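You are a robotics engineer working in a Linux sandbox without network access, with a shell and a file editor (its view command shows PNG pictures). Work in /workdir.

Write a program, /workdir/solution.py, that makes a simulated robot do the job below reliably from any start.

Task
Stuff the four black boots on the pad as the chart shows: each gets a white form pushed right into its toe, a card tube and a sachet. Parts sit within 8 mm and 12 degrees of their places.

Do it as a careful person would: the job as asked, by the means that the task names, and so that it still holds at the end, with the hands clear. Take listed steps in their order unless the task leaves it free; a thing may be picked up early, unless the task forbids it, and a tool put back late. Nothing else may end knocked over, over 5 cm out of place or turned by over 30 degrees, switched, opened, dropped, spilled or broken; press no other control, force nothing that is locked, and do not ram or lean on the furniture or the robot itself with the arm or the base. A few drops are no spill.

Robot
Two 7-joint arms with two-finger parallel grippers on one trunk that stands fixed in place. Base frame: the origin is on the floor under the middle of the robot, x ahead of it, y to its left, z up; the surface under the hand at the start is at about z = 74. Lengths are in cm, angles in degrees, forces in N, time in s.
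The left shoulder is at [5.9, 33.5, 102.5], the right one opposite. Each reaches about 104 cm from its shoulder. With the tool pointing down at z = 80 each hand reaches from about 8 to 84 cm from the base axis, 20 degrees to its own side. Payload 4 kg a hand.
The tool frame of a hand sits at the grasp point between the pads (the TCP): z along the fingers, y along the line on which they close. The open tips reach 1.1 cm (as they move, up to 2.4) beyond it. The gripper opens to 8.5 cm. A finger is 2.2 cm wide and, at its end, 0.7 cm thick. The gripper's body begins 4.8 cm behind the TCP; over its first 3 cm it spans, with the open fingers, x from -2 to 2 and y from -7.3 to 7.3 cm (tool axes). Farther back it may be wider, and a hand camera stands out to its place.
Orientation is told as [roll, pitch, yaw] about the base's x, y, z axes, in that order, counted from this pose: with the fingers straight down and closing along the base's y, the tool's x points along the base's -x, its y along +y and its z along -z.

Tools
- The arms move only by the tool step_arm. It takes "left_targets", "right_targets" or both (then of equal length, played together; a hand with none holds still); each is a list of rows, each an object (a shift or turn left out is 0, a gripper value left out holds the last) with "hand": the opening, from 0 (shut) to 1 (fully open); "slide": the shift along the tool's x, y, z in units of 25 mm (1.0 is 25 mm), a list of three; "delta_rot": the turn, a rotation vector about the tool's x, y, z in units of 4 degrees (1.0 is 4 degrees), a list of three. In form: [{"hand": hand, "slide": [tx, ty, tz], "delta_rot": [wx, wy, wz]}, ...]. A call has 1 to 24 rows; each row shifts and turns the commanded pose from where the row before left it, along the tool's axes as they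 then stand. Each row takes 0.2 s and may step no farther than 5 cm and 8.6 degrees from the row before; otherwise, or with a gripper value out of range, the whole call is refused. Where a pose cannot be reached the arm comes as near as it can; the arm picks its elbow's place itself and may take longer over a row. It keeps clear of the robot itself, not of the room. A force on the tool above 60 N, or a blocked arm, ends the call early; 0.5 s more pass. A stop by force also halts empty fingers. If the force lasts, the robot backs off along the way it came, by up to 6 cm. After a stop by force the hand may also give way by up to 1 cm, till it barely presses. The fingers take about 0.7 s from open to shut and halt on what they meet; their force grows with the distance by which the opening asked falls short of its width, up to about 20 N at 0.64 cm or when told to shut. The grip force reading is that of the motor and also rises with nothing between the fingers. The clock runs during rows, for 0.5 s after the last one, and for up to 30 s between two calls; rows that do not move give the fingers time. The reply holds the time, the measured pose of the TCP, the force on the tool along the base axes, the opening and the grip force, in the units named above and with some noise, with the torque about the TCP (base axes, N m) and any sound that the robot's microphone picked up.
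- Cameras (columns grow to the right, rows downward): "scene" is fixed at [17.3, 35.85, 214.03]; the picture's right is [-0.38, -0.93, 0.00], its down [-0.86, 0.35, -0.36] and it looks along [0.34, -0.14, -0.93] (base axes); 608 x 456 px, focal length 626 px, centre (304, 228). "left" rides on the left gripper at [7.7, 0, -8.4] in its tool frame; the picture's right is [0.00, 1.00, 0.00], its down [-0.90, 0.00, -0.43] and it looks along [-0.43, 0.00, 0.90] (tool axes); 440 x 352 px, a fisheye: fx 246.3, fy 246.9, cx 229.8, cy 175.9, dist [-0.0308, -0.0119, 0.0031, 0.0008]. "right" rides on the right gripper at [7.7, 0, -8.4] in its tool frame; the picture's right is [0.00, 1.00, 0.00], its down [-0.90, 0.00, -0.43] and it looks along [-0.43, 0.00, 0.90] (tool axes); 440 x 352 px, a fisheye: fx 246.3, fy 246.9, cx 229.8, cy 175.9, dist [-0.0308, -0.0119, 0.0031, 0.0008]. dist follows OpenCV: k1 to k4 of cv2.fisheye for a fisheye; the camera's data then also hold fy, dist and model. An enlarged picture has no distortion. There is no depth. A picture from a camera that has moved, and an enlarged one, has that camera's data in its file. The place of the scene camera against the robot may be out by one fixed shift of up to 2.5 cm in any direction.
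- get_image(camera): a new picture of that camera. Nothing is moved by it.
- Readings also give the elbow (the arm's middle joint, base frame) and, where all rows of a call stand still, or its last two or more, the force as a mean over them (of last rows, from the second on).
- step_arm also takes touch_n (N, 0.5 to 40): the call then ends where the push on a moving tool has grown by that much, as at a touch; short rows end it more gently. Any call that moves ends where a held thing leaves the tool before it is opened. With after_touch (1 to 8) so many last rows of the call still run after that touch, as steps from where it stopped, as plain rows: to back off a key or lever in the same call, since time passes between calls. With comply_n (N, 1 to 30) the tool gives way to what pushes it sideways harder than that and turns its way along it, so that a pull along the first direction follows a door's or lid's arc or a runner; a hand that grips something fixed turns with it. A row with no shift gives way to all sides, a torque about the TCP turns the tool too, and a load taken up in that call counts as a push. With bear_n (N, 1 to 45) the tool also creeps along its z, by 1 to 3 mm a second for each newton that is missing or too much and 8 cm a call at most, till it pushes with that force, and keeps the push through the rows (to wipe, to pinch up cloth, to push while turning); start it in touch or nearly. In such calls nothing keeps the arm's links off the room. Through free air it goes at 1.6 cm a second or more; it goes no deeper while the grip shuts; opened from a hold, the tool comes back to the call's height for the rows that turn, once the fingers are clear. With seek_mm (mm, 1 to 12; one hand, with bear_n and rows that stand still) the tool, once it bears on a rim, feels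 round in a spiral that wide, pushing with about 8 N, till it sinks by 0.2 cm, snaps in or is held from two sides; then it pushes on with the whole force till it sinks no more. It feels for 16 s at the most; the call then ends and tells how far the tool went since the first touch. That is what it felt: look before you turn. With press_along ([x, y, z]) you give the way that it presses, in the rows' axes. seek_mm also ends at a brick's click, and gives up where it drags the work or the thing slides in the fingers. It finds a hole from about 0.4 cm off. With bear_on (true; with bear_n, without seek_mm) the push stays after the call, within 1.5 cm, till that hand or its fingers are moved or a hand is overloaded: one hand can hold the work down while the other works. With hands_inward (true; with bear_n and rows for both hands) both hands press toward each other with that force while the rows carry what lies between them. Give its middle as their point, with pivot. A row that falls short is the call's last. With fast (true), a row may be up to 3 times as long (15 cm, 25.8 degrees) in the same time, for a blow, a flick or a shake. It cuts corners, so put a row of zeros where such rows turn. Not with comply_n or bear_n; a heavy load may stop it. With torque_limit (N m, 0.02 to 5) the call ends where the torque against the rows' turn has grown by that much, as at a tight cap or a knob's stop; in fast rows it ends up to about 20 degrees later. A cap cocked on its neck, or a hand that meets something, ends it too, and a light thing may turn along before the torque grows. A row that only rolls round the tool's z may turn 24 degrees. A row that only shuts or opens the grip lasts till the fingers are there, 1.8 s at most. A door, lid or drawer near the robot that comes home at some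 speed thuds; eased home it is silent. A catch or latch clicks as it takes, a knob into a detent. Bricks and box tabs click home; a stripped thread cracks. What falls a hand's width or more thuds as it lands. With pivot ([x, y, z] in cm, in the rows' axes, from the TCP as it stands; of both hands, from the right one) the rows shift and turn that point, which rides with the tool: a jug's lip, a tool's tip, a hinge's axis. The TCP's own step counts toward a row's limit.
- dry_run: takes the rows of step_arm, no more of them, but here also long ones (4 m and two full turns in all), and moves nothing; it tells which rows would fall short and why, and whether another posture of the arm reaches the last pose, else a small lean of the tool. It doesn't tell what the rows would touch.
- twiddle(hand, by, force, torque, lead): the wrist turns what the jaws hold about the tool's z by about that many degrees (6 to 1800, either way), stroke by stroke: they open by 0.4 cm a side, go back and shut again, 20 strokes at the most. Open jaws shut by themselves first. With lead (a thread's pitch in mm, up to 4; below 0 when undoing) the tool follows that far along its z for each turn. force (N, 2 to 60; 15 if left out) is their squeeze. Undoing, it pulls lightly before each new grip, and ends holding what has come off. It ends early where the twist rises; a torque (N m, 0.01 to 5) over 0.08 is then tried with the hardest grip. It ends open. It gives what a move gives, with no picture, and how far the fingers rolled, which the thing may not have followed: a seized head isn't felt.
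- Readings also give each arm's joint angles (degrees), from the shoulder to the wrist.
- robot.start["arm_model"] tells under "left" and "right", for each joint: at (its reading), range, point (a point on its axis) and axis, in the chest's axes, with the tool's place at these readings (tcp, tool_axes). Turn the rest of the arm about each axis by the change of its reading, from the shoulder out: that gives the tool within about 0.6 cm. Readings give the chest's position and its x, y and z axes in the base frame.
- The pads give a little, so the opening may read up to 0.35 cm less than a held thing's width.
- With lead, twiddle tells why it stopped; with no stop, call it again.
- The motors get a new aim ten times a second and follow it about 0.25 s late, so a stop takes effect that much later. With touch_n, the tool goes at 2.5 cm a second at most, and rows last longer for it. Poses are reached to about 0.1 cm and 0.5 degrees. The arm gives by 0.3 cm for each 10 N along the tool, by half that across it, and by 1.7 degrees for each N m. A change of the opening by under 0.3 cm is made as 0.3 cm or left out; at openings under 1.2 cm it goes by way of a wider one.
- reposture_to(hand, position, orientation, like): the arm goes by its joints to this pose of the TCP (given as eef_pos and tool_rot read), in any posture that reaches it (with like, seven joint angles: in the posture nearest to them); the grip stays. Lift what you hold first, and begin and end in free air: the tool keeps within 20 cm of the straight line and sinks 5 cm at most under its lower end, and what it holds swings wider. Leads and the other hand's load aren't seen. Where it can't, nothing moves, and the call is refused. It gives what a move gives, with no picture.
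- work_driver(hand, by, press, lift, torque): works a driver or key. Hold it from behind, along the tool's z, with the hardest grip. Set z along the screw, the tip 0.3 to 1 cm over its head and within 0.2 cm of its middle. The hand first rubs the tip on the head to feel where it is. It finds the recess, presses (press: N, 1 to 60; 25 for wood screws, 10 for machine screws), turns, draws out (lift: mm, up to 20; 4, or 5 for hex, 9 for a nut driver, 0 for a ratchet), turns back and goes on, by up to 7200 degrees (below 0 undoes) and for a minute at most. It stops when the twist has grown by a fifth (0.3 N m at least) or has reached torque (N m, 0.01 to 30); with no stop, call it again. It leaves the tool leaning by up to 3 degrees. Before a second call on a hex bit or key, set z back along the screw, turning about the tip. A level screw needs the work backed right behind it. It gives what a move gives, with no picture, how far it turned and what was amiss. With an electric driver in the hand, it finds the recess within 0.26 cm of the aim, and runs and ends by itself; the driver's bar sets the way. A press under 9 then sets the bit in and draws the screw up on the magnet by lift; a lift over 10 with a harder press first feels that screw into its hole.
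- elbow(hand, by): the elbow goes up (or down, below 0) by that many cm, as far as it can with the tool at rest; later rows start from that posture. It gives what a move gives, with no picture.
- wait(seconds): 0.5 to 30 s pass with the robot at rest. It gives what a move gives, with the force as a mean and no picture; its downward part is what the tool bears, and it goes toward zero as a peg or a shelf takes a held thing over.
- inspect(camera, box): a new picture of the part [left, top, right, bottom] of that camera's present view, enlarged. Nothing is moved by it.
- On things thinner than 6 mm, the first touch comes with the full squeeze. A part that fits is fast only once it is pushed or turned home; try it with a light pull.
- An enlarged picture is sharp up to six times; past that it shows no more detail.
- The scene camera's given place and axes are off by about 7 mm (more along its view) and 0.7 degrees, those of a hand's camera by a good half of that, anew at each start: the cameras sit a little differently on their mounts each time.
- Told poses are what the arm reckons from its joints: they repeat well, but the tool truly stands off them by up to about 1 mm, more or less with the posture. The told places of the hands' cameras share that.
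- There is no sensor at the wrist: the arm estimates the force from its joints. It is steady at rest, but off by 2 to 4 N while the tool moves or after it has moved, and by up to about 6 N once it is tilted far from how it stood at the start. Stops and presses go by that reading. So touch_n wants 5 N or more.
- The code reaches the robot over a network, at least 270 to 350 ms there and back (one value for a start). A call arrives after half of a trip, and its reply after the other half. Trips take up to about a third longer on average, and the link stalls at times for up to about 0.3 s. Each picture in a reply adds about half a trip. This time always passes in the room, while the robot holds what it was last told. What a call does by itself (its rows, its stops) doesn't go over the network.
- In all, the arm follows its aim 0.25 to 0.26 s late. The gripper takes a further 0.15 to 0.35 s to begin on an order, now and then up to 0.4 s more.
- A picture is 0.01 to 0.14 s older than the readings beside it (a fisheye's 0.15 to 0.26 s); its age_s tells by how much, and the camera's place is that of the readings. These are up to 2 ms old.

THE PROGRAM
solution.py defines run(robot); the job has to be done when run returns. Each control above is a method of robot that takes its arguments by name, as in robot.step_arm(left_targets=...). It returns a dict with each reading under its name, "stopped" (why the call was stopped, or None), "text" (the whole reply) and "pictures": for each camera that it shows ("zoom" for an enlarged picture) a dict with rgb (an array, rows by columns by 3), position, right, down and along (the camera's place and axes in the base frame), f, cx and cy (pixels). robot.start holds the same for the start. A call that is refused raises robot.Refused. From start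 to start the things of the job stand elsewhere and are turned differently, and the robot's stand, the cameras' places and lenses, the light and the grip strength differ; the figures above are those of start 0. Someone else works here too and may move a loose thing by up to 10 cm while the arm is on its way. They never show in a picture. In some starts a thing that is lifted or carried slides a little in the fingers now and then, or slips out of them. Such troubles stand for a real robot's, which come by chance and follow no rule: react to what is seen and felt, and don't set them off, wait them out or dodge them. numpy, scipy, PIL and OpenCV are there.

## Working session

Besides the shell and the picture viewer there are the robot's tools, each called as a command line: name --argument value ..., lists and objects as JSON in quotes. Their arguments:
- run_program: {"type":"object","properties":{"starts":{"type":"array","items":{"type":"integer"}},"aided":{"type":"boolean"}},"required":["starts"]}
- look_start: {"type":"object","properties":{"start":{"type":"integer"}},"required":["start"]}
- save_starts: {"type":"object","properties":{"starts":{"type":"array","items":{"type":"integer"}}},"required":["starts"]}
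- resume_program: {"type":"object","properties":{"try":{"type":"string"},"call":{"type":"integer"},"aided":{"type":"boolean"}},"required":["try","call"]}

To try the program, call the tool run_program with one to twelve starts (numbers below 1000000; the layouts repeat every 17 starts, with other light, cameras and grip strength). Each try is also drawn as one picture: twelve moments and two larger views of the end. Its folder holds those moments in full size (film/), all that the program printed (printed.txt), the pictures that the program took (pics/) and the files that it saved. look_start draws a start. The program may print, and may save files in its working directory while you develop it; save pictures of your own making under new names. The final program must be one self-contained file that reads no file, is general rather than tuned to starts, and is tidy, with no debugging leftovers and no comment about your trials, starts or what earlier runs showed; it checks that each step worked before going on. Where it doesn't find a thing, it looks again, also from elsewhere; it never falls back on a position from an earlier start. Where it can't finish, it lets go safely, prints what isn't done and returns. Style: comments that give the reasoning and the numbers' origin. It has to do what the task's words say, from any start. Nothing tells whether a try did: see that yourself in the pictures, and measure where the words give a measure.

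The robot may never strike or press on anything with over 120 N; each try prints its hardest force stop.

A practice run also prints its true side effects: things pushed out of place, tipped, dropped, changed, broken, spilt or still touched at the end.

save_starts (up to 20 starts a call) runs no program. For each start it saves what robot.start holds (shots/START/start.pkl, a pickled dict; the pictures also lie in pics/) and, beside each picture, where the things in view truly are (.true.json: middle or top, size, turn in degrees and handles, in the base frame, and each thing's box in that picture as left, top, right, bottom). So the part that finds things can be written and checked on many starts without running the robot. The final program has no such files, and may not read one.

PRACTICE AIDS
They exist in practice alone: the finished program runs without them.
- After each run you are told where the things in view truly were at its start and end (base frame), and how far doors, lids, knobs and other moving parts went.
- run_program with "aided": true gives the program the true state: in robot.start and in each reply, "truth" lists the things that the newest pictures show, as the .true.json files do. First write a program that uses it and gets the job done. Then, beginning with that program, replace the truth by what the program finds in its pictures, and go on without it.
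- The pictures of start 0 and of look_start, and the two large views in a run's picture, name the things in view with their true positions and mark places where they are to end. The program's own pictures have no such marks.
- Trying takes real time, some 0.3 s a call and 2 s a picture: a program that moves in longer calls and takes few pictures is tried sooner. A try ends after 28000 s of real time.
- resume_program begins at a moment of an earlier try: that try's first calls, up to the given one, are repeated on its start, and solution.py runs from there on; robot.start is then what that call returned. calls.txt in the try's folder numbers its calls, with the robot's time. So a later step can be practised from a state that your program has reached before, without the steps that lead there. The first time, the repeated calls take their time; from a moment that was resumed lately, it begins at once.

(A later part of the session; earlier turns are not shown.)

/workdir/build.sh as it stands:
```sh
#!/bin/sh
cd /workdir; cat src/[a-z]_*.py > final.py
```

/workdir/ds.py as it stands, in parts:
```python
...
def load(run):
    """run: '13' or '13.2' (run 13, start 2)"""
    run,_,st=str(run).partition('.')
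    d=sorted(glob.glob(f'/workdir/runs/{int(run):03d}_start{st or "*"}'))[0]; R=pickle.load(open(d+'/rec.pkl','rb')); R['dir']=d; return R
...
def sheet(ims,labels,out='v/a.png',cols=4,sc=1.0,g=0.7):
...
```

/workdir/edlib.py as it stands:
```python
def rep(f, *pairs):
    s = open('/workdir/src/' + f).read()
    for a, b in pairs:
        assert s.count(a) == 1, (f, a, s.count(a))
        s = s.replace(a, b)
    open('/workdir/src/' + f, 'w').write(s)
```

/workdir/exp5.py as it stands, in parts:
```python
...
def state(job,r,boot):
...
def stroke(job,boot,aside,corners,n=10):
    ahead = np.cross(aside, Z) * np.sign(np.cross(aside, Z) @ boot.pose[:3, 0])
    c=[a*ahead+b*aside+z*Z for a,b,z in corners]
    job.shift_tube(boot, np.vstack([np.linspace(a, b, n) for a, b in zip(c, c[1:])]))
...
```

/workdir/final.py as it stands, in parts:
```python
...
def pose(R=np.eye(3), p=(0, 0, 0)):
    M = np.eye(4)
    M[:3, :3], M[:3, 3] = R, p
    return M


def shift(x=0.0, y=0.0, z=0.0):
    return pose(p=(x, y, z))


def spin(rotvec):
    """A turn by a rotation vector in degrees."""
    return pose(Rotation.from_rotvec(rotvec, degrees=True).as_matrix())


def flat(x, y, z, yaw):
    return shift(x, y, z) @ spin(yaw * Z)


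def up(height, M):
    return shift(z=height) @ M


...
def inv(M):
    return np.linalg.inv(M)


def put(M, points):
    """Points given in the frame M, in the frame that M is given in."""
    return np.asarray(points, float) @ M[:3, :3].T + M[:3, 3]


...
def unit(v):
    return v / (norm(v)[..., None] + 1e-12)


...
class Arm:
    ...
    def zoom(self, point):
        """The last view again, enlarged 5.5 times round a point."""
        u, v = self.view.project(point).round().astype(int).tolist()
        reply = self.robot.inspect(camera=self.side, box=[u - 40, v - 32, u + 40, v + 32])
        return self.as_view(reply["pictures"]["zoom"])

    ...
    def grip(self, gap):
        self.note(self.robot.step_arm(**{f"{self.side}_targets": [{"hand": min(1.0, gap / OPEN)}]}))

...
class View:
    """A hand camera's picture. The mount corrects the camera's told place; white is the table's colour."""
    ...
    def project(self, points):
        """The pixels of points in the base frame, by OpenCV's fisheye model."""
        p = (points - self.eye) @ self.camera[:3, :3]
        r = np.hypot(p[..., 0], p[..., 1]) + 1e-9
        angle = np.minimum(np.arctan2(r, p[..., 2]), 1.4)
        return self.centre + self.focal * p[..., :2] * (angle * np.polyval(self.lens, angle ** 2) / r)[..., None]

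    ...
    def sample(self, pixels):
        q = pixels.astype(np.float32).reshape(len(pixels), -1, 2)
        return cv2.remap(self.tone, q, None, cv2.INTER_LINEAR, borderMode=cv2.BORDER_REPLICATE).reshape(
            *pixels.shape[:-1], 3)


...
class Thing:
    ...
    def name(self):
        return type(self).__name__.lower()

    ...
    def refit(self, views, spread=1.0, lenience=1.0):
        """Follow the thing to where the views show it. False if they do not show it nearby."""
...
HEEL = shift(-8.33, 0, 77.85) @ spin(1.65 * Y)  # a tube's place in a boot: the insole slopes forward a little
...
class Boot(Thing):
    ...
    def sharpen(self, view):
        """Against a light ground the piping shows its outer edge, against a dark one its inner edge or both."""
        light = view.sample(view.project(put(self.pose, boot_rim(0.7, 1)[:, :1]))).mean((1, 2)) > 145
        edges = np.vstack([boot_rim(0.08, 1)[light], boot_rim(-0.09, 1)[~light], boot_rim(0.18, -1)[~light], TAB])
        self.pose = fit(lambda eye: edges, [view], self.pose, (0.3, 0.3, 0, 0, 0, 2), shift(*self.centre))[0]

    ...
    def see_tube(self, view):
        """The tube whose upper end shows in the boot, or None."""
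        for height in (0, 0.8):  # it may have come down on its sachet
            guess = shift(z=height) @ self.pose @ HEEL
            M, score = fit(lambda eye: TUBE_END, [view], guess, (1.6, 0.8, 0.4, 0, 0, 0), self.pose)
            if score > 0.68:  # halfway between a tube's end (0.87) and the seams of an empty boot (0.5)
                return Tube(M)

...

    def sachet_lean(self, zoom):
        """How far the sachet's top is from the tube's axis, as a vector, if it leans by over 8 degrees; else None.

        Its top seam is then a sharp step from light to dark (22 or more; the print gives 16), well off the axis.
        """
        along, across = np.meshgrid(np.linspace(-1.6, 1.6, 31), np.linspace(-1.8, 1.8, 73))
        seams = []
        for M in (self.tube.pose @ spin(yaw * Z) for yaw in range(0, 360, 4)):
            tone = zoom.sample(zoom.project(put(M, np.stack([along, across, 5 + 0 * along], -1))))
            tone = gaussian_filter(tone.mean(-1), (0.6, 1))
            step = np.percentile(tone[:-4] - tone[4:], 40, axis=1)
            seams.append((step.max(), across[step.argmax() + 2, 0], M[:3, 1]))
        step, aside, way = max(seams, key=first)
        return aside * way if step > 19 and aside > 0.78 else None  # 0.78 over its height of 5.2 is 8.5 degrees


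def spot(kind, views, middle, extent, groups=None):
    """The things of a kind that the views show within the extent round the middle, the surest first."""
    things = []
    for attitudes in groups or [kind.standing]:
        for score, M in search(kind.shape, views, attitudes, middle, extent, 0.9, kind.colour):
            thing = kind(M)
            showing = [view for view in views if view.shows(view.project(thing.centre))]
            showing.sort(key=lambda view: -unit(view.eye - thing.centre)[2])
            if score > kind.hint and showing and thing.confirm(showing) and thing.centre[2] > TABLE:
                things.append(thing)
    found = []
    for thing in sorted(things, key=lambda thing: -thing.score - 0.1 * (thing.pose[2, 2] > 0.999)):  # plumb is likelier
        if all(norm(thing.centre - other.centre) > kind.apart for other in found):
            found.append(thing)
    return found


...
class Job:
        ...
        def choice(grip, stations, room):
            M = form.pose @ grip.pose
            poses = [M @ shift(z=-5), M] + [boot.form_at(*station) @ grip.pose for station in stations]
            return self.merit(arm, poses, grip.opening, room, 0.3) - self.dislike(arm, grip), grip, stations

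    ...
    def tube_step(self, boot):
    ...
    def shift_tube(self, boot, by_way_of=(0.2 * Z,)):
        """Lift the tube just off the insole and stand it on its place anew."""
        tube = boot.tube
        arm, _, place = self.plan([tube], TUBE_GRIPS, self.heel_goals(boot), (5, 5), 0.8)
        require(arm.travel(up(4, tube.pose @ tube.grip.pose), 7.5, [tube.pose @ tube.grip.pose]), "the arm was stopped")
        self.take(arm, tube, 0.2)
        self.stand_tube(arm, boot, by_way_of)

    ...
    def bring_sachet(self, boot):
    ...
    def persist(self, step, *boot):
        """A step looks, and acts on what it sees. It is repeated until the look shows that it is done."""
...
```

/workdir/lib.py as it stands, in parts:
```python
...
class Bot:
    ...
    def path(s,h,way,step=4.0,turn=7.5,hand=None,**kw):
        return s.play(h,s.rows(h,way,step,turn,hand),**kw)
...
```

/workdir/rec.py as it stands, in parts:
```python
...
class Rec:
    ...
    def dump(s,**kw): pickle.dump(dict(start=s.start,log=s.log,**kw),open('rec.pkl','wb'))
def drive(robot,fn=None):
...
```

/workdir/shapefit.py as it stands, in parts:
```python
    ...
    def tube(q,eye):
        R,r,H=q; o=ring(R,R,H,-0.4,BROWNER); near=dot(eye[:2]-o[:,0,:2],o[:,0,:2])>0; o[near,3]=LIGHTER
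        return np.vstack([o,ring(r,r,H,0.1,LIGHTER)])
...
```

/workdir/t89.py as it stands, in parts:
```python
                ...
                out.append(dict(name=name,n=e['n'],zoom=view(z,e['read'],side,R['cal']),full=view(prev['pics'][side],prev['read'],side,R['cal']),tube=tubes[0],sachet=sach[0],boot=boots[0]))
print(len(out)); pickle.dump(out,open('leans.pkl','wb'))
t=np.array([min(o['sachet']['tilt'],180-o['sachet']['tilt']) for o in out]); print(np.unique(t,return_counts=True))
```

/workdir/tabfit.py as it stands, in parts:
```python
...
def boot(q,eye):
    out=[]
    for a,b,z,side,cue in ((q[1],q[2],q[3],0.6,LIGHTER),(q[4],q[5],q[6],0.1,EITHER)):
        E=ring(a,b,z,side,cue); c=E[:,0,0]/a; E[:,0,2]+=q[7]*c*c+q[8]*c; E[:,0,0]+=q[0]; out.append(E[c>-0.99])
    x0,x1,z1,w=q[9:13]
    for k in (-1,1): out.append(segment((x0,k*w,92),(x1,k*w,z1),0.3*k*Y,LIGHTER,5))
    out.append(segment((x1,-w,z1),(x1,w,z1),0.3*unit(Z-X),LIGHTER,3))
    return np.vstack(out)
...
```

```bash
cd /workdir && cat > t90.py <<'EOF'
import pickle,numpy as np,ds,cv2,sys
from final import *
np.set_printoptions(suppress=True,precision=2,linewidth=200)
L=pickle.load(open('leans.pkl','rb'))
def seam(b,zoom):
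    along, across = np.meshgrid(np.linspace(-1.6, 1.6, 31), np.linspace(-1.8, 1.8, 73))
    seams = []
    for yaw in range(0, 360, 4):
        M=b.tube.pose @ spin(yaw * Z)
        tone = zoom.sample(zoom.project(put(M, np.stack([along, across, 5 + 0 * along], -1))))
        tone = gaussian_filter(tone.mean(-1), (0.6, 1))
        step = np.percentile(tone[:-4] - tone[4:], 40, axis=1)
        seams.append((step.max(), across[step.argmax() + 2, 0], yaw))
    return max(seams,key=first)
rows=[]
for o in L:
    z=View(o['zoom'][0],o['zoom'][1],*o['zoom'][2]); v=View(o['full'][0],o['full'][1],*o['full'][2])
    b=Boot(flat(*o['boot']['centre'][:2],0,o['boot']['yaw'])); b.refit([v]); b.sharpen(v); b.tube=b.see_tube(v)
    if not b.tube: continue
    o['B'],o['T']=b.pose,b.tube.pose
    s=o['sachet']; o['tilt']=min(s['tilt'],180-s['tilt']); o['seam']=seam(b,z)
    o['off']=put(inv(flat(*o['tube']['centre'][:2],0,o['boot']['yaw'])),s['centre'])[:2]; o['yaw']=(s['yaw']-o['boot']['yaw']+90)%180-90
    rows.append(o)
pickle.dump(rows,open('leans2.pkl','wb'))
for o in sorted(rows,key=lambda o:o['tilt']):
    st,a,y=o['seam']; flag=st>19 and a>0.78
    if o['tilt']>3 or flag: print(o['name'],o['n'],'t',o['tilt'],o['off'],int(o['yaw']),f'step {st:.0f} aside {a:.2f} yaw {y}','*' if flag else 'MISS' if o['tilt']>11 else '')
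U=np.array([o['seam'][:2] for o in rows if o['tilt']<=3]); print(np.sort(U[:,0]).round()); print(np.sort(U[U[:,0]>15,1]))
EOF
python t90.py
```

```text
077_start4 253 t 4 [0.31 0.39] -1 step 25 aside 0.75 yaw 4 
072_start132 47 t 6 [ 0.42 -0.15] 2 step 19 aside 0.65 yaw 176 
077_start11 273 t 6 [0.3 0. ] -1 step 34 aside 0.30 yaw 180 
077_start4 257 t 6 [ 0.3  -0.21] 0 step 38 aside 0.50 yaw 180 
076_start8 472 t 7 [ 0.3 -0.2] 1 step 30 aside 0.65 yaw 180 
076_start8 503 t 7 [ 0.3 -0.2] 1 step 30 aside 0.65 yaw 180 
076_start6 424 t 8 [ 0.29 -0.21] 1 step 42 aside 0.70 yaw 180 
076_start6 509 t 8 [ 0.29 -0.21] 1 step 45 aside 0.70 yaw 180 
079_start5 503 t 8 [ 0.4  -0.09] 6 step 38 aside 0.50 yaw 184 
077_start4 249 t 9 [0.4  0.09] 0 step 24 aside 0.45 yaw 0 
079_start1 350 t 9 [0.3  0.21] 5 step 18 aside 0.70 yaw 4 
079_start14 382 t 9 [ 0.2 -0.3] 5 step 36 aside 0.85 yaw 184 *
077_start6 268 t 10 [0.3  0.09] -1 step 25 aside 0.70 yaw 356 
079_start14 413 t 10 [0.1 0.5] 3 step 24 aside 0.95 yaw 0 *
071_start132 46 t 11 [-0.12  0.99] 0 step 46 aside 1.40 yaw 0 *
072_start132 19 t 11 [ 0.42 -0.15] -1 step 26 aside 0.65 yaw 176 
077_start12 304 t 11 [0.4 0.1] 0 step 25 aside 0.70 yaw 0 
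077_start9 379 t 11 [0.3  0.08] -2 step 28 aside 0.65 yaw 356 
079_start1 397 t 11 [0.3  0.21] -2 step 24 aside 0.80 yaw 356 *
079_start14 320 t 11 [0.1 0.4] 0 step 23 aside 0.95 yaw 0 *
079_start5 519 t 11 [ 0.3  -0.09] 9 step 41 aside 0.70 yaw 188 
072_start132 152 t 12 [ 0.23 -0.28] -10 step 39 aside 0.80 yaw 168 *
072_start132 197 t 12 [ 0.06 -0.6 ] 1 step 44 aside 1.15 yaw 180 *
077_start11 254 t 12 [ 0.2 -0.3] -1 step 33 aside 0.95 yaw 176 *
077_start3 251 t 12 [ 0.4  -0.01] -1 step 29 aside 0.65 yaw 180 MISS
079_start1 335 t 12 [0.09 0.4 ] 5 step 21 aside 0.95 yaw 4 *
079_start10 318 t 12 [0.1 0.5] 1 step 32 aside 1.15 yaw 0 *
079_start3 352 t 12 [0.31 0.19] 0 step 19 aside 0.85 yaw 0 *
079_start5 410 t 12 [ 0.31 -0.29] -2 step 37 aside 0.80 yaw 176 *
079_start5 472 t 12 [ 0.31 -0.29] 1 step 41 aside 0.80 yaw 180 *
079_start9 404 t 12 [0.03 0.8 ] 8 step 46 aside 1.35 yaw 4 *
072_start132 167 t 13 [ 0.23 -0.28] -10 step 39 aside 0.85 yaw 168 *
077_start1 282 t 13 [0.3  0.21] 2 step 16 aside -0.30 yaw 180 MISS
079_start1 412 t 13 [0.3  0.21] 1 step 22 aside -0.35 yaw 184 MISS
079_start14 304 t 13 [0.2 0.3] 9 step 30 aside 0.75 yaw 8 MISS
079_start3 367 t 13 [0.2  0.09] 1 step 19 aside 0.80 yaw 0 MISS
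079_start5 425 t 13 [ 0.11 -0.4 ] -1 step 40 aside 0.90 yaw 180 *
079_start9 342 t 13 [ 0.07 -0.5 ] 0 step 46 aside 1.05 yaw 180 *
072_start132 212 t 14 [0.17 0.32] 0 step 27 aside 1.00 yaw 0 *
077_start11 277 t 14 [ 0.2 -0.2] 0 step 41 aside 0.85 yaw 180 *
077_start6 272 t 14 [0.3  0.19] 0 step 21 aside 0.70 yaw 0 MISS
077_start9 358 t 14 [ 0.19 -0.21] -2 step 52 aside 0.90 yaw 180 *
079_start1 428 t 14 [0.3  0.11] -2 step 21 aside -0.25 yaw 184 MISS
079_start14 351 t 14 [ 0.  -0.6] 0 step 44 aside 1.25 yaw 180 *
079_start5 395 t 14 [ 0.21 -0.19] -3 step 41 aside 0.80 yaw 176 *
072_start132 109 t 15 [0.03 0.71] 0 step 33 aside 1.35 yaw 0 *
077_start1 301 t 15 [ 0.2 -0.1] -1 step 39 aside 0.85 yaw 180 *
079_start10 349 t 15 [0.  0.7] -8 step 37 aside 1.25 yaw 352 *
079_start5 349 t 15 [ 0.11 -0.3 ] 3 step 35 aside 0.90 yaw 184 *
077_start14 325 t 16 [ 0.2 -0.1] 1 step 35 aside 0.95 yaw 180 *
079_start10 380 t 16 [0.1 0.4] 5 step 29 aside 1.05 yaw 4 *
079_start14 289 t 16 [-0.1 -0.7] 1 step 46 aside 1.50 yaw 180 *
079_start1 289 t 17 [-0.09 -0.7 ] 2 step 45 aside 1.50 yaw 180 *
079_start10 427 t 17 [ 0.1 -0.5] 2 step 59 aside 1.30 yaw 180 *
079_start3 290 t 17 [-0.21 -0.7 ] -5 step 35 aside 1.50 yaw 176 *
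079_start9 295 t 17 [-0.03 -0.6 ] 5 step 42 aside 1.45 yaw 184 *
079_start9 373 t 17 [-0.08  0.7 ] -4 step 34 aside 1.40 yaw 0 *
079_start9 435 t 17 [-0.18  0.51] 15 step 42 aside 1.35 yaw 12 *
072_start132 32 t 18 [ 0.12 -0.19] 2 step 38 aside 1.10 yaw 180 *
072_start132 77 t 18 [ 0.03 -0.4 ] -3 step 44 aside 1.20 yaw 176 *
077_start1 286 t 18 [ 0.2 -0.2] 1 step 43 aside 1.00 yaw 180 *
079_start3 321 t 18 [-0.12 -0.7 ] 1 step 35 aside 1.45 yaw 180 *
079_start9 264 t 18 [-0.13 -0.59] 2 step 44 aside 1.50 yaw 184 *
077_start3 255 t 19 [0.12 0.5 ] -1 step 30 aside 1.30 yaw 0 *
077_start9 350 t 19 [ 0.09 -0.21] -12 step 32 aside 1.15 yaw 168 *
071_start132 4 t 20 [-0.14 -0.52] 0 step 46 aside 1.45 yaw 180 *
072_start132 4 t 20 [-0.14 -0.52] 0 step 46 aside 1.45 yaw 180 *
072_start132 137 t 20 [-0.25 -0.53] -12 step 47 aside 1.45 yaw 168 *
077_start3 274 t 20 [0.11 0.2 ] -2 step 23 aside 1.05 yaw 0 *
077_start3 304 t 20 [0.01 0.4 ] 3 step 30 aside 1.30 yaw 4 *
077_start9 290 t 20 [ 0.09 -0.2 ] 0 step 29 aside 1.05 yaw 180 *
071_start132 61 t 21 [-0.14 -0.52] -1 step 50 aside 1.50 yaw 180 *
077_start3 289 t 21 [0.11 0.2 ] 8 step 23 aside 1.05 yaw 8 *
077_start9 305 t 21 [-0.02 -0.4 ] -2 step 34 aside 1.45 yaw 176 *
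079_start3 429 t 21 [-0.11 -0.4 ] -3 step 41 aside 1.30 yaw 176 *
079_start5 457 t 21 [-0.08 -0.5 ] -3 step 44 aside 1.45 yaw 176 *
077_start14 298 t 22 [-0.1 -0.5] -3 step 47 aside 1.55 yaw 180 *
079_start1 320 t 22 [-0.2  0.5] 11 step 36 aside 1.50 yaw 8 *
077_start9 320 t 23 [-0.01 -0.2 ] -4 step 40 aside 1.35 yaw 176 *
071_start132 18 t 24 [-0.15 -0.42] 1 step 46 aside 1.50 yaw 180 *
071_start132 32 t 24 [-0.26 -0.33] -1 step 49 aside 1.45 yaw 180 *
077_start9 335 t 25 [-0.01 -0.1 ] -11 step 36 aside 1.25 yaw 172 *
079_start5 380 t 25 [-0.09 -0.4 ] -5 step 41 aside 1.45 yaw 176 *
079_start3 383 t 27 [-0.19  0.31] 1 step 30 aside 1.45 yaw 4 *
076_start14 532 t 28 [-0.2  0.2] 10 step 42 aside 1.35 yaw 8 *
076_start14 547 t 33 [-0.1  0. ] -4 step 52 aside 1.35 yaw 356 *
079_start1 366 t 34 [-0.2 -0. ] 6 step 43 aside 1.40 yaw 8 *
079_start3 398 t 34 [-0.2   0.01] -9 step 45 aside 1.50 yaw 352 *
079_start1 381 t 52 [-0.48 -0.91] -6 step 33 aside -1.70 yaw 148 MISS
076_start14 562 t 90 [ 0.2 -0.4] -11 step 18 aside -1.50 yaw 168 MISS
076_start14 593 t 90 [ 0.1 -0.4] -11 step 20 aside -1.50 yaw 168 MISS
079_start3 413 t 90 [0.11 0.3 ] -1 step 14 aside 1.65 yaw 180 MISS
[11. 12. 12. 13. 13. 13. 13. 13. 14. 14. 14. 14. 15. 15. 15. 15. 15. 15. 15. 16. 17. 17. 17. 17. 17. 17. 17. 17. 17. 17. 18. 18. 18. 19. 19. 19. 19. 19. 19. 19. 19. 19. 20. 20. 20. 20. 20. 20. 21.
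 21. 21. 21. 21. 21. 21. 22. 22. 22. 22. 22. 22. 22. 23. 23. 23. 23. 23. 23. 23. 23. 23. 24. 24. 24. 24. 24. 24. 25. 25. 25. 26. 26. 26. 26. 27. 27. 28. 29. 29. 29. 29. 30. 30. 31. 32. 34. 34. 35.
 36. 37. 41. 42. 44. 45.]
[-0.2  -0.2  -0.1  -0.1  -0.05 -0.05 -0.05 -0.05  0.    0.    0.    0.    0.    0.    0.    0.05  0.05  0.05  0.05  0.05  0.05  0.05  0.05  0.05  0.05  0.05  0.05  0.05  0.1   0.1   0.1   0.1   0.1
  0.1   0.1   0.1   0.1   0.1   0.1   0.15  0.15  0.15  0.15  0.15  0.15  0.15  0.15  0.15  0.15  0.2   0.2   0.2   0.2   0.2   0.2   0.2   0.25  0.25  0.25  0.25  0.25  0.25  0.25  0.25  0.25  0.25
  0.25  0.25  0.25  0.3   0.3   0.3   0.35  0.35  0.35  0.4   0.4   0.4   0.45  0.45  0.5   0.55  0.6   0.6   0.65  0.9   1.2 ]
```

```bash
cd /workdir && cat > t91.py <<'EOF'
import pickle,numpy as np,ds,cv2,sys
from final import *
L=pickle.load(open('leans2.pkl','rb'))
L=sorted(L,key=lambda o:o['tilt'])
sel=[o for o in L if o['tilt']<=3][::9]+[o for o in L if 11<o['tilt']<15][::2]+[o for o in L if 15<=o['tilt']<25][::4]+[o for o in L if o['tilt']>=25]
ims=[];lab=[]
for o in sel:
    z=View(o['zoom'][0],o['zoom'][1],*o['zoom'][2])
    s=np.linspace(-2.6,2.6,130); g=put(o['T'],np.stack(np.meshgrid(s,s,[2.5]),-1)[:,:,0])
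    im=z.sample(z.project(g)); m=np.percentile(im[30:100,30:100],[1,99.5]); im=np.clip((im-m[0])/(m[1]-m[0]),0,1)*255
    ims.append(im.astype(np.uint8)); lab.append(f"{o['tilt']} {m[1]:.0f}")
ds.sheet(ims,lab,cols=9,sc=1.15,g=0.9)
EOF
python t91.py
```

```text
(no output)
```

View /workdir/v/a.png

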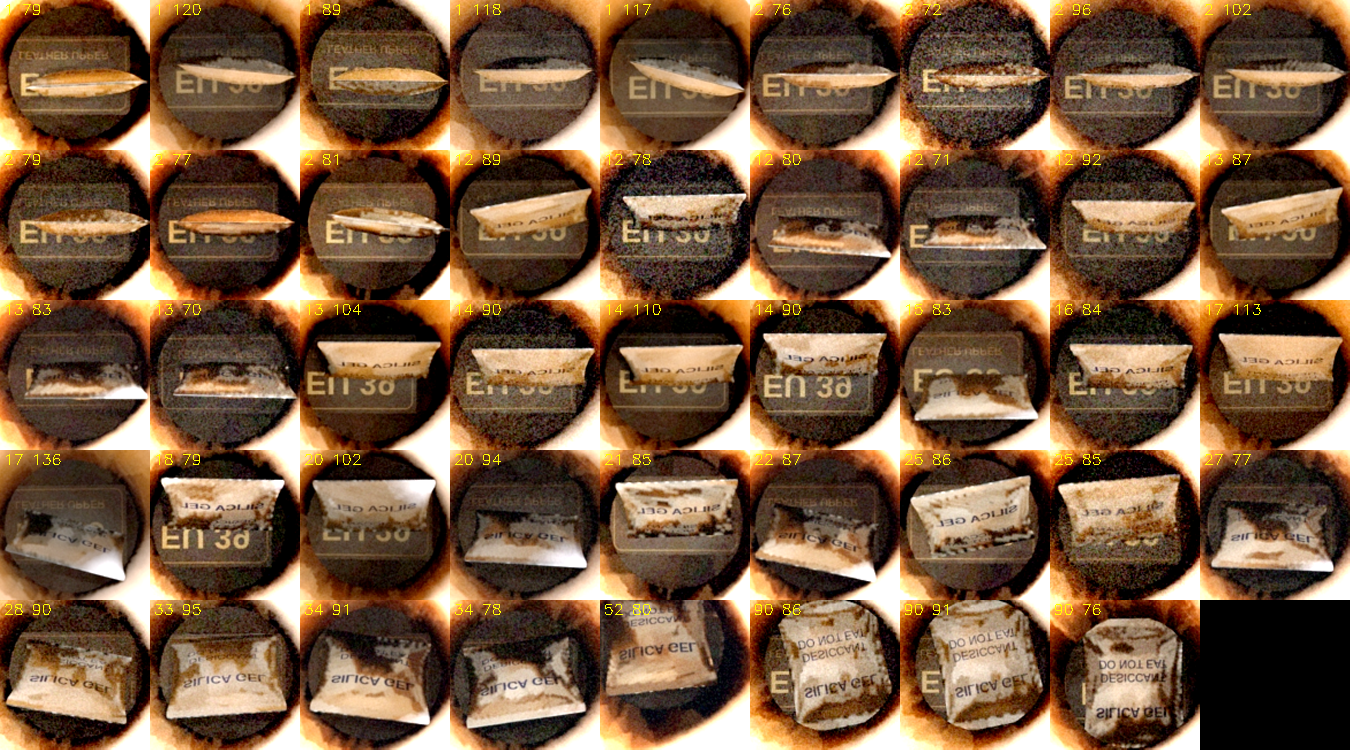

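```bash
cd /workdir && cat > t92.py <<'EOF'
import pickle,numpy as np,ds,cv2,sys
from final import *
np.set_printoptions(suppress=True,precision=2,linewidth=200)
L=pickle.load(open('leans2.pkl','rb'))
along, across = np.meshgrid(np.linspace(-1.6, 1.6, 31), np.linspace(-1.8, 1.8, 73))
for o in L:
    zoom=View(o['zoom'][0],o['zoom'][1],*o['zoom'][2]); S=[];TT=[]
    for yaw in range(0, 360, 4):
        M=o['T'] @ spin(yaw * Z)
        tone = zoom.sample(zoom.project(put(M, np.stack([along, across, 5 + 0 * along], -1))))
        tone = gaussian_filter(tone.mean(-1), (0.6, 1)); TT.append(tone)
    o['tones']=np.float32(TT)
pickle.dump([{k:o[k] for k in ('name','n','tilt','tones','off','yaw','seam')} for o in L],open('tones.pkl','wb'))
EOF
python t92.py; cat > t93.py <<'EOF'
import pickle,numpy as np
np.set_printoptions(suppress=True,precision=2,linewidth=200)
L=pickle.load(open('tones.pkl','rb')); A=np.linspace(-1.8,1.8,73)[2:-2]
for pc in (40,25,15):
  for lim in (0.58,0.63,0.68):
    R=[]
    for o in L:
        t=o['tones']; s=np.percentile(t[:,:-4]-t[:,4:],pc,axis=2)
        R.append(s[:,A>lim].max())
    R=np.array(R); T=np.array([o['tilt'] for o in L])
    print(pc,lim,'up',np.sort(R[T<=3])[-10:].round(),'4-9',np.sort(R[(T>3)&(T<10)]).round(),'12+',np.sort(R[(T>=12)&(T<40)])[:8].round())
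EOF
python t93.py
```

```text
40 0.58 up [16. 16. 16. 16. 17. 17. 18. 19. 23. 23.] 4-9 [12. 15. 15. 17. 18. 19. 25. 30. 30. 36. 42. 45.] 12+ [13. 15. 17. 19. 19. 21. 21. 23.]
40 0.63 up [15. 16. 16. 16. 16. 17. 17. 17. 22. 23.] 4-9 [11. 12. 13. 15. 18. 19. 25. 30. 30. 36. 42. 45.] 12+ [13. 15. 17. 19. 19. 21. 21. 23.]
40 0.68 up [15. 15. 15. 15. 16. 16. 16. 16. 17. 17.] 4-9 [11. 12. 13. 15. 16. 17. 18. 21. 25. 36. 42. 45.] 12+ [13. 15. 15. 19. 19. 21. 21. 23.]
25 0.58 up [15. 15. 15. 15. 15. 15. 15. 16. 16. 21.] 4-9 [11. 12. 14. 15. 15. 16. 23. 27. 29. 35. 41. 41.] 12+ [10. 11. 14. 15. 18. 18. 19. 20.]
25 0.63 up [14. 14. 15. 15. 15. 15. 15. 15. 15. 15.] 4-9 [10. 11. 12. 14. 15. 16. 23. 27. 29. 35. 41. 41.] 12+ [10. 11. 14. 15. 18. 18. 19. 20.]
25 0.68 up [14. 14. 14. 15. 15. 15. 15. 15. 15. 15.] 4-9 [10. 11. 12. 13. 14. 15. 16. 19. 23. 35. 40. 41.] 12+ [10. 11. 13. 15. 18. 18. 19. 20.]
15 0.58 up [13. 13. 13. 14. 14. 14. 14. 15. 15. 15.] 4-9 [ 9. 11. 12. 13. 13. 16. 21. 26. 28. 33. 38. 40.] 12+ [10. 10. 13. 13. 15. 17. 17. 18.]
15 0.63 up [13. 13. 13. 13. 13. 14. 14. 14. 14. 15.] 4-9 [ 9. 10. 11. 13. 13. 16. 21. 26. 28. 33. 38. 40.] 12+ [10. 10. 13. 13. 15. 17. 17. 18.]
15 0.68 up [13. 13. 13. 13. 13. 14. 14. 14. 14. 15.] 4-9 [ 9.  9. 10. 11. 13. 13. 14. 18. 21. 33. 38. 40.] 12+ [10. 10. 12. 13. 15. 17. 17. 18.]
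```

```bash
cd /workdir && cat > t94.py <<'EOF'
import pickle,numpy as np,itertools
from scipy.ndimage import uniform_filter1d, minimum_filter1d
np.set_printoptions(suppress=True,precision=2,linewidth=200)
L=pickle.load(open('tones.pkl','rb')); A0=np.linspace(-1.8,1.8,73)
T=np.array([o['tilt'] for o in L]); out=[]
for k,(wi,wo),pc,lim,nrm,cols in itertools.product((2,),((1,1),(2,2),(3,1),(3,3),(4,2),(5,1)),(15,25,40),(0.58,0.63),(0,1),(0,4)):
    R=[]
    for o in L:
        t=o['tones'][:,:,cols:31-cols]; n=73
        idx=np.arange(np.argmax(A0>lim),n-k-wo+1)
        inner=np.min([t[:,idx-k-j] for j in range(wi)],0); outer=np.mean([t[:,idx+k+j] for j in range(wo)],0)
        s=np.percentile(inner-outer,pc,axis=2).max()
        R.append(s/np.percentile(o['tones'][0],20) if nrm else s)
    R=np.array(R); up=np.sort(R[T<=3]); le=np.sort(R[(T>=12)&(T<40)])
    out.append((le[:3].mean()/up[-3:].mean(),(wi,wo),pc,lim,nrm,cols,up[-5:],le[:5]))
for o in sorted(out,key=lambda o:-o[0])[:14]: print(round(o[0],2),*o[1:])
EOF
python t94.py
```

```text
1.31 (3, 3) 15 0.63 1 0 [0.26 0.26 0.27 0.27 0.29] [0.35 0.36 0.38 0.39 0.41]
1.18 (3, 3) 15 0.63 0 0 [ 9.85  9.88  9.91 10.04 10.84] [11.57 12.33 12.42 12.45 12.55]
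1.15 (3, 3) 25 0.63 1 0 [0.3  0.3  0.33 0.34 0.4 ] [0.41 0.42 0.42 0.44 0.47]
1.12 (4, 2) 15 0.63 1 0 [0.23 0.24 0.25 0.27 0.27] [0.28 0.3  0.32 0.37 0.38]
1.11 (3, 3) 15 0.58 1 0 [0.27 0.27 0.29 0.32 0.37] [0.35 0.36 0.38 0.39 0.41]
1.06 (3, 3) 25 0.63 0 0 [10.6  11.06 11.08 12.46 14.75] [13.01 13.71 13.99 14.07 14.91]
1.06 (2, 2) 15 0.63 1 0 [0.3  0.31 0.32 0.32 0.33] [0.31 0.35 0.36 0.37 0.4 ]
1.05 (4, 2) 15 0.63 0 0 [ 8.16  9.05  9.33  9.95 10.02] [ 9.64 10.38 10.64 11.05 11.31]
1.04 (3, 3) 15 0.58 0 0 [ 9.92 10.04 10.52 10.84 13.48] [11.57 12.33 12.42 12.45 12.55]
1.04 (3, 1) 15 0.63 1 0 [0.25 0.26 0.27 0.27 0.28] [0.23 0.29 0.33 0.35 0.36]
1.03 (2, 2) 25 0.63 1 0 [0.34 0.35 0.36 0.37 0.41] [0.36 0.39 0.42 0.43 0.43]
1.01 (5, 1) 15 0.63 1 0 [0.22 0.23 0.24 0.25 0.27] [0.22 0.26 0.29 0.3  0.33]
0.98 (4, 2) 25 0.63 1 0 [0.28 0.3  0.31 0.33 0.41] [0.32 0.35 0.35 0.39 0.42]
0.94 (2, 2) 15 0.63 0 0 [11.32 11.36 11.37 11.72 12.17] [10.74 11.06 11.44 11.86 12.87]
```

```bash
cd /workdir && python - <<'EOF'
from edlib import rep
s=open('src/f_things.py').read()
a=s.index('    def sachet_lean(self, zoom):'); b=s.index('def spot(kind')
new='''    def sachet_lean(self, zoom):
        """The way in which the sachet leans, or None if its top is within 6 mm of the tube's axis.

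        Farther out, its top seam shows as a step from light to dark, with 1.5 mm of either tone beside it.
        """
        along, across = np.meshgrid(np.linspace(-1.6, 1.6, 31), np.arange(0.45, 1.81, 0.05))
        strip, ways = np.stack([along, across, 5 + 0 * along], -1), [self.tube.pose @ spin(yaw * Z) for yaw in range(0, 360, 4)]
        tone = gaussian_filter(zoom.sample(zoom.project([put(M, strip) for M in ways])).mean(-1), (0, 0.6, 1))
        bands = np.stack([tone[:, :-2], tone[:, 1:-1], tone[:, 2:]])
        steps = np.percentile(bands.min(0)[:, :-6] - bands.mean(0)[:, 6:], 15, axis=2).max(1) / np.percentile(tone, 20)
        return ways[steps.argmax()][:3, 1] if steps.max() > 0.32 else None


'''
open('src/f_things.py','w').write(s[:a]+new+s[b:])
EOF
./build.sh; grep -n "def project" -A16 src/d_view.py; cat > t95.py <<'EOF'
import pickle,numpy as np,sys
from final import *
import final as F
np.set_printoptions(suppress=True,precision=2,linewidth=200)
L=pickle.load(open(sys.argv[1] if len(sys.argv)>1 else 'leans2.pkl','rb'))
def steps(T,zoom):
    along, across = np.meshgrid(np.linspace(-1.6, 1.6, 31), np.arange(0.45, 1.81, 0.05))
    strip, ways = np.stack([along, across, 5 + 0 * along], -1), [T @ spin(yaw * Z) for yaw in range(0, 360, 4)]
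    tone = gaussian_filter(zoom.sample(zoom.project(np.array([put(M, strip) for M in ways]))).mean(-1), (0, 0.6, 1))
    bands = np.stack([tone[:, :-2], tone[:, 1:-1], tone[:, 2:]])
    s = np.percentile(bands.min(0)[:, :-6] - bands.mean(0)[:, 6:], 15, axis=2).max(1) / np.percentile(tone, 20)
    return s.max(),4*s.argmax()
R=np.array([steps(o['T'],View(o['zoom'][0],o['zoom'][1],*o['zoom'][2])) for o in L]); T=np.array([o['tilt'] for o in L])
print('up',np.sort(R[T<=3,0])[-12:]); print('mid',[(int(t),round(float(r),2)) for t,r in sorted(zip(T,R[:,0])) if 3<t<12]); print('12+',np.sort(R[(T>=12)&(T<40),0])[:12]); print([(int(t),round(float(r),2)) for t,r in zip(T,R[:,0]) if t>=40])
print('dir',[(o['tilt'],int(r[1]),o['seam'][2]) for o,r in zip(L,R) if o['tilt']>=12 and abs((r[1]-o['seam'][2]+180)%360-180)>8])
EOF
python t95.py
```

```text
40:    def project(self, points):
41-        """The pixels of points in the base frame, by OpenCV's fisheye model."""
42-        p = (points - self.eye) @ self.camera[:3, :3]
43-        r = np.hypot(p[..., 0], p[..., 1]) + 1e-9
44-        angle = np.minimum(np.arctan2(r, p[..., 2]), 1.4)
45-        return self.centre + self.focal * p[..., :2] * (angle * np.polyval(self.lens, angle ** 2) / r)[..., None]
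46-
47-    def rays(self, pixels):
48-        """Unit rays in the camera's own axes."""
49-        q = (pixels - self.centre) / self.focal
50-        r = angle = norm(q)[..., None] + 1e-9
51-        for _ in range(8):
52-            angle = r / np.polyval(self.lens, angle ** 2)
53-        return np.concatenate([np.sin(angle) * q / r, np.cos(angle)], -1)
54-
55-    def unhidden(self):
56-        """The pixels that show the room: not the hand, the picture's border or the fisheye's black corners."""
up [0.25 0.25 0.25 0.25 0.25 0.25 0.26 0.26 0.26 0.27 0.27 0.29]
mid [(4, 0.43), (6, 0.15), (6, 0.26), (6, 0.52), (7, 0.76), (7, 0.81), (8, 0.17), (8, 1.19), (8, 1.2), (9, 0.09), (9, 0.16), (9, 0.97), (10, 0.4), (10, 0.42), (11, 0.14), (11, 0.26), (11, 0.28), (11, 0.49), (11, 0.74), (11, 1.05), (11, 1.34)]
12+ [0.35 0.36 0.38 0.38 0.41 0.41 0.47 0.55 0.59 0.61 0.63 0.72]
[(90, 0.18), (90, 0.19), (52, 0.03), (90, 0.14)]
dir [(90, 80, 168), (90, 80, 168), (13, 4, 180), (52, 168, 148), (13, 0, 184), (14, 0, 184), (90, 96, 180)]
```

```bash
cd /workdir && python - <<'EOF'
from edlib import rep
rep('f_things.py',('''        strip, ways = np.stack([along, across, 5 + 0 * along], -1), [self.tube.pose @ spin(yaw * Z) for yaw in range(0, 360, 4)]
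        tone = gaussian_filter(zoom.sample(zoom.project([put(M, strip) for M in ways])).mean(-1), (0, 0.6, 1))
''','''        ways = [self.tube.pose @ spin(yaw * Z) for yaw in range(0, 360, 4)]
        strips = np.array([put(M, np.stack([along, across, 5 + 0 * along], -1)) for M in ways])
        tone = gaussian_filter(zoom.sample(zoom.project(strips)).mean(-1), (0, 0.6, 1))
'''))
EOF
./build.sh; cat > exp8.py <<'EOF'
"""dev: sachets are made to lean steeply, then stood up by one of several strokes"""
import sys; sys.path.insert(0,'/workdir')
import numpy as np
from rec import drive
from final import *
from exp5 import state, stroke
def saw(x0,x1,n,lift,back=0.1):
    s=np.sign(x1-x0); c=[]
    for x in np.linspace(x0,x1,n+1)[1:]: c+=[(x,0,lift),(x-s*back,0,.1)]
    return c
W=dict(
S=([(0,0,.1)]+saw(0,1.2,5,.8)+[(.5,0,.1)]+saw(.5,-.3,3,.8),4),
T=([(0,0,.1)]+saw(0,1.2,3,1.4)+[(.5,0,.1)]+saw(.5,-.3,2,1.4),6),
E=([(0,0,.1),(.2,.75,.1),(.2,-.5,1.6),(.95,-.3,2.8),(1.15,-.2,.15),(.4,0,.15),(-.15,0,2.8),(-.2,0,.15)],10),
A=([(0,0,.15),(.95,0,2.8),(1.15,0,.15),(.4,0,.15),(-.15,0,2.8),(-.2,0,.15)],10),
)
def upset(job,boot,s,k):
    c=[(0,0,.15),(0,-0.7,4),(0.8,-0.7,4),(0.8,0.75,4),(0.8,0.75,4),(0.3,0.2,4),(0.2,0,0.2),(0,0,0.15)]+[(0,0,1.2),(0,.7,1.2),(0,0,.1)]*k
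    c=[boot.pose[:3,:3]@(w,s*a,z) for w,a,z in c]
    job.shift_tube(boot,np.vstack([np.linspace(a,b,n+1)[1:] for a,b,n in zip(c,c[1:],(5,2,1,2,2,3,1)+(3,3,4)*k)]))
def treat(job,r,boot,name,n=3):
    print(name+':',end=' ')
    a,t=state(job,r,boot)
    for k in range(n):
        if a is None: break
        stroke(job,boot,unit(a),*W[name[min(k,len(name)-1)]]); a,t=state(job,r,boot)
    print('|',end=' ')
    return a,t
def run_with(robot,names,seed=0,rounds=3):
    def go(job,r):
        rng=np.random.default_rng(seed+int(robot.start['pictures']['scene']['rgb'].astype(int).sum()))
        job.persist(job.take_stock)
        for b in job.boots:
            if not job.persist(job.tube_step,b): return
        plan=job.plan
        def plan2(things,grips,*a):
            arm,thing,M=plan(things,grips,*a)
            if thing.name=='sachet':
                S=M@inv(thing.grip.pose)@shift(z=2.5); s=rng.choice((-1,1))
                M=S@shift(0,s*rng.uniform(.3,.55),0)@spin(s*rng.uniform(10,15)*X)@inv(S)@M
            return arm,thing,M
        job.plan=plan2
        for b in job.boots[::-1]:
            def once(b):
                job.tube_step(b); job.bring_sachet(b); return True
            job.persist(once,b)
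        k=int(rng.integers(9)); print(f'[{r.n}]',end=' ')
        for i,b in enumerate(job.boots):
            for j in range(rounds):
                try:
                    if j: upset(job,b,rng.choice((-1,1)),2)
                    a,t=treat(job,r,b,names[(i+j+k)%len(names)])
                    if t>40 or b.tube.pose[2,3]-HEEL[2,3]>0.6: break
                except Trouble as e: print(e)
            print('/',end=' ')
        print()
    drive(robot,go)
EOF
cat > solution.py <<'EOF'
import sys; sys.path.insert(0,'/workdir')
import exp8
def run(robot): exp8.run_with(robot,'STE')
EOF
python -c "import exp8; print(exp8.W['S'])"
```

```text
([(0, 0, 0.1), (np.float64(0.24), 0, 0.8), (np.float64(0.13999999999999999), 0, 0.1), (np.float64(0.48), 0, 0.8), (np.float64(0.38), 0, 0.1), (np.float64(0.72), 0, 0.8), (np.float64(0.62), 0, 0.1), (np.float64(0.96), 0, 0.8), (np.float64(0.86), 0, 0.1), (np.float64(1.2), 0, 0.8), (np.float64(1.0999999999999999), 0, 0.1), (0.5, 0, 0.1), (np.float64(0.23333333333333334), 0, 0.8), (np.float64(0.33333333333333337), 0, 0.1), (np.float64(-0.033333333333333326), 0, 0.8), (np.float64(0.06666666666666668), 0, 0.1), (np.float64(-0.3), 0, 0.8), (np.float64(-0.19999999999999998), 0, 0.1)], 4)
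```

run_program --starts '[18,26,31,20]' --aided true

```text
start 18: the program ran to its end; ended at 1074 s after 507 calls; force stops 0; side effects: none; picture: runs/080_start18/film.png
truly, at the start (base frame, cm): marked boot pad middle [53.9, 26.7, 74.2], turned -91.0 degrees; left black boot middle [54.0, 44.9, 84.2], turned -1.0 degrees; right black boot middle [53.9, 33.7, 84.2], turned -1.0 degrees; left black boot middle [53.7, 19.7, 84.2], turned -1.0 degrees; right black boot middle [53.6, 8.5, 84.2], turned -1.0 degrees; white shoe form middle [41.8, 58.9, 78.9], turned -2.0 degrees; card tube middle [49.7, -7.9, 82.0], turned -117.0 degrees; silica gel sachet middle [35.8, -7.7, 77.1], turned -92.0 degrees; white shoe form middle [41.2, 73.1, 78.9], turned -20.0 degrees; card tube middle [70.1, -25.4, 82.0], turned -46.0 degrees; silica gel sachet middle [35.5, -14.9, 77.1], turned -92.0 degrees; white shoe form middle [62.5, 58.8, 78.9], turned 1.0 degrees; card tube middle [72.5, -12.2, 82.0], turned 126.0 degrees; silica gel sachet middle [40.7, -7.9, 77.1], turned -92.0 degrees; white shoe form middle [64.9, 69.7, 78.9], turned 19.0 degrees; card tube middle [61.4, -8.0, 82.0], turned -68.0 degrees
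truly, at the end (base frame, cm): marked boot pad middle [53.9, 26.7, 74.2], turned -91.0 degrees; left black boot middle [53.9, 45.0, 84.2], turned -1.0 degrees; right black boot middle [53.8, 33.8, 84.2], turned -1.0 degrees; left black boot middle [53.7, 19.7, 84.2], turned -1.0 degrees; right black boot middle [53.6, 8.6, 84.2], turned -1.0 degrees; white shoe form middle [41.8, 58.9, 78.9], turned -2.0 degrees; card tube middle [46.0, 45.2, 85.7], turned -117.0 degrees; silica gel sachet middle [46.3, 8.8, 78.1], turned 176.0 degrees; white shoe form middle [41.2, 73.1, 78.9], turned -20.0 degrees; card tube middle [45.2, 8.2, 86.5], turned -46.0 degrees; white shoe form middle [62.5, 58.8, 78.9], turned 1.0 degrees; card tube middle [45.8, 19.8, 85.7], turned 106.0 degrees; white shoe form middle [64.9, 69.7, 78.9], turned 19.0 degrees; card tube middle [46.5, 33.6, 86.5], turned -75.0 degrees; sachet holder middle [38.2, -11.4, 75.1], turned -92.0 degrees; left sole middle [52.4, -50.9, 76.7], turned 0.0 degrees
[241] E: -1* -1* -1 | S: -1* -1 | T: -1 | / S: 30* 34* 34* 34* | T: 90H | / T: 23* 11 | E: 12 | S: 34* 34* 34* 34* | / E: 27* 15 | S: 90H | / 
cpu 76 calls 507 t 1072.0

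start 26: the program ran to its end; ended at 1247 s after 606 calls; force stops 0; side effects: none; picture: runs/080_start26/film.png
truly, at the start (base frame, cm): marked boot pad middle [53.9, 21.8, 74.2], turned -87.0 degrees; left black boot middle [52.9, 39.9, 84.2], turned 3.0 degrees; right black boot middle [53.5, 28.8, 84.2], turned 3.0 degrees; left black boot middle [54.1, 14.8, 84.2], turned 3.0 degrees; right black boot middle [54.6, 3.6, 84.2], turned 3.0 degrees; white shoe form middle [46.7, 53.0, 78.9], turned -1.0 degrees; card tube middle [66.6, -11.9, 82.0], turned -79.0 degrees; silica gel sachet middle [42.0, -13.1, 77.1], turned -60.0 degrees; white shoe form middle [46.1, 67.1, 78.9], turned 2.0 degrees; card tube middle [63.4, -23.3, 82.0], turned 99.0 degrees; silica gel sachet middle [45.5, -19.3, 77.1], turned -60.0 degrees; white shoe form middle [68.4, 53.7, 78.9], turned 1.0 degrees; card tube middle [77.6, -4.5, 82.0], turned 178.0 degrees; silica gel sachet middle [46.3, -10.6, 77.1], turned -60.0 degrees; white shoe form middle [66.4, 68.1, 78.9], turned 24.0 degrees; card tube middle [81.2, -13.4, 82.0], turned -50.0 degrees
truly, at the end (base frame, cm): marked boot pad middle [53.8, 21.7, 74.2], turned -87.0 degrees; left black boot middle [52.8, 39.8, 84.2], turned 3.0 degrees; right black boot middle [53.4, 28.7, 84.2], turned 3.0 degrees; left black boot middle [54.1, 14.7, 84.2], turned 3.0 degrees; right black boot middle [54.6, 3.6, 84.2], turned 3.0 degrees; white shoe form middle [46.7, 53.0, 78.9], turned -1.0 degrees; card tube middle [44.7, 39.8, 85.7], turned -94.0 degrees; white shoe form middle [46.1, 67.1, 78.9], turned 2.0 degrees; card tube middle [45.7, 14.6, 86.5], turned 108.0 degrees; white shoe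 form middle [68.4, 53.7, 78.9], turned 1.0 degrees; card tube middle [45.2, 28.2, 85.7], turned 168.0 degrees; silica gel sachet middle [46.9, 3.5, 78.1], turned -166.0 degrees; white shoe form middle [66.4, 68.1, 78.9], turned 24.0 degrees; card tube middle [46.5, 3.3, 86.5], turned -42.0 degrees; sachet holder middle [45.9, -15.0, 75.1], turned -60.0 degrees; left sole middle [57.4, -55.9, 76.7], turned 0.0 degrees
[248] S: 11* 19* 12* 2 | T: 15* 2 | E: 19* 2 | / T: 19* 15* 1 | E: 2 | S: 23* 25* 24* 34* | / E: 25* 24* 30* 34* | S: 90*H 90H | / S: 31* 34* 34* 34* | T: 90H | / 
cpu 85 calls 606 t 1244.8

start 31: the program ran to its end; ended at 1232 s after 596 calls; force stops 0; side effects: none; picture: runs/080_start31/film.png
truly, at the start (base frame, cm): marked boot pad middle [48.7, 27.0, 74.2], turned -90.0 degrees; left black boot middle [48.6, 45.2, 84.2], turned 0.0 degrees; right black boot middle [48.6, 34.0, 84.2], turned 0.0 degrees; left black boot middle [48.7, 20.0, 84.2], turned 0.0 degrees; right black boot middle [48.7, 8.8, 84.2], turned 0.0 degrees; white shoe form middle [35.7, 57.8, 78.9], turned 0.0 degrees; card tube middle [51.5, -6.6, 82.0], turned -69.0 degrees; silica gel sachet middle [34.6, -4.1, 77.1], turned -95.0 degrees; white shoe form middle [35.9, 72.5, 78.9], turned 1.0 degrees; card tube middle [48.0, -21.9, 82.0], turned -1.0 degrees; silica gel sachet middle [34.0, -11.3, 77.1], turned -95.0 degrees; white shoe form middle [56.3, 58.3, 78.9], turned -4.0 degrees; card tube middle [78.4, 1.9, 82.0], turned 159.0 degrees; silica gel sachet middle [39.6, -4.5, 77.1], turned -95.0 degrees; white shoe form middle [62.2, 70.6, 78.9], turned 9.0 degrees; card tube middle [65.3, -4.3, 82.0], turned -170.0 degrees
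truly, at the end (base frame, cm): marked boot pad middle [48.7, 27.0, 74.2], turned -90.0 degrees; left black boot middle [48.5, 45.1, 84.2], turned 1.0 degrees; right black boot middle [48.5, 34.0, 84.2], turned 0.0 degrees; left black boot middle [48.7, 20.0, 84.2], turned 0.0 degrees; right black boot middle [48.7, 8.8, 84.2], turned 0.0 degrees; white shoe form middle [35.7, 57.8, 78.9], turned 0.0 degrees; card tube middle [40.3, 45.0, 85.7], turned -75.0 degrees; silica gel sachet middle [41.3, 8.8, 78.1], turned 180.0 degrees; white shoe form middle [35.9, 72.5, 78.9], turned 1.0 degrees; card tube middle [40.4, 20.3, 85.7], turned 15.0 degrees; white shoe form middle [56.3, 58.3, 78.9], turned -4.0 degrees; card tube middle [40.4, 8.9, 86.5], turned 135.0 degrees; white shoe form middle [62.2, 70.6, 78.9], turned 9.0 degrees; card tube middle [40.8, 33.8, 85.7], turned -161.0 degrees; sachet holder middle [36.8, -7.9, 75.1], turned -95.0 degrees; left sole middle [47.4, -50.9, 76.7], turned 0.0 degrees
[241] T: -1* -1* -1 | E: -1* -1 | S: -1* -1* -1* -1* | / E: 22* 24* 16* 1 | S: 1 | T: 2 | / S: 2* 2 | T: 14* 1 | E: 22* 18* 1 | / T: 28* 34* 34* 34* | E: 90H | / 
cpu 86 calls 596 t 1229.6

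start 20: the program ran to its end; ended at 1217 s after 597 calls; force stops 0; side effects: none; picture: runs/080_start20/film.png
truly, at the start (base frame, cm): marked boot pad middle [49.9, 15.7, 74.2], turned -88.0 degrees; left black boot middle [49.3, 33.8, 84.2], turned 2.0 degrees; right black boot middle [49.6, 22.7, 84.2], turned 2.0 degrees; left black boot middle [50.0, 8.6, 84.2], turned 2.0 degrees; right black boot middle [50.3, -2.5, 84.2], turned 2.0 degrees; white shoe form middle [42.0, 47.6, 78.9], turned 7.0 degrees; card tube middle [54.2, -16.6, 82.0], turned -111.0 degrees; silica gel sachet middle [39.4, -17.9, 77.1], turned -102.0 degrees; white shoe form middle [42.4, 62.3, 78.9], turned -1.0 degrees; card tube middle [63.4, -31.1, 82.0], turned -89.0 degrees; silica gel sachet middle [38.0, -25.0, 77.1], turned -102.0 degrees; white shoe form middle [65.0, 47.4, 78.9], turned -2.0 degrees; card tube middle [71.7, -10.7, 82.0], turned 166.0 degrees; silica gel sachet middle [44.3, -18.9, 77.1], turned -102.0 degrees; white shoe form middle [68.8, 60.9, 78.9], turned 4.0 degrees; card tube middle [73.7, -20.0, 82.0], turned 107.0 degrees
truly, at the end (base frame, cm): marked boot pad middle [49.9, 15.6, 74.2], turned -88.0 degrees; left black boot middle [49.3, 33.8, 84.2], turned 2.0 degrees; right black boot middle [49.6, 22.6, 84.2], turned 2.0 degrees; left black boot middle [50.0, 8.7, 84.2], turned 1.0 degrees; right black boot middle [50.3, -2.4, 84.2], turned 0.0 degrees; white shoe form middle [42.0, 47.6, 78.9], turned 7.0 degrees; card tube middle [41.0, 33.8, 85.7], turned -97.0 degrees; silica gel sachet middle [42.4, -2.7, 80.3], turned 172.0 degrees; white shoe form middle [42.4, 62.3, 78.9], turned -1.0 degrees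; card tube middle [42.0, -2.6, 85.7], turned -83.0 degrees; white shoe form middle [65.0, 47.4, 78.9], turned -2.0 degrees; card tube middle [41.2, 22.0, 86.5], turned -164.0 degrees; white shoe form middle [68.8, 60.9, 78.9], turned 4.0 degrees; card tube middle [41.8, 8.7, 85.7], turned 107.0 degrees; sachet holder middle [41.2, -21.9, 75.1], turned -101.0 degrees; left sole middle [52.4, -60.9, 76.7], turned 0.0 degrees
[242] S: -1* -1* -1* -1 | T: -1* -1 | E: -1* -1 | / T: 22* 34* 34* 34* | E: 90H | / E: 14* 1 | S: 1 | T: 21* 12* 2 | / S: 25* 18* 12* 1 | T: 14* 1 | E: 19* 1 | / 
cpu 89 calls 597 t 1215.5
```

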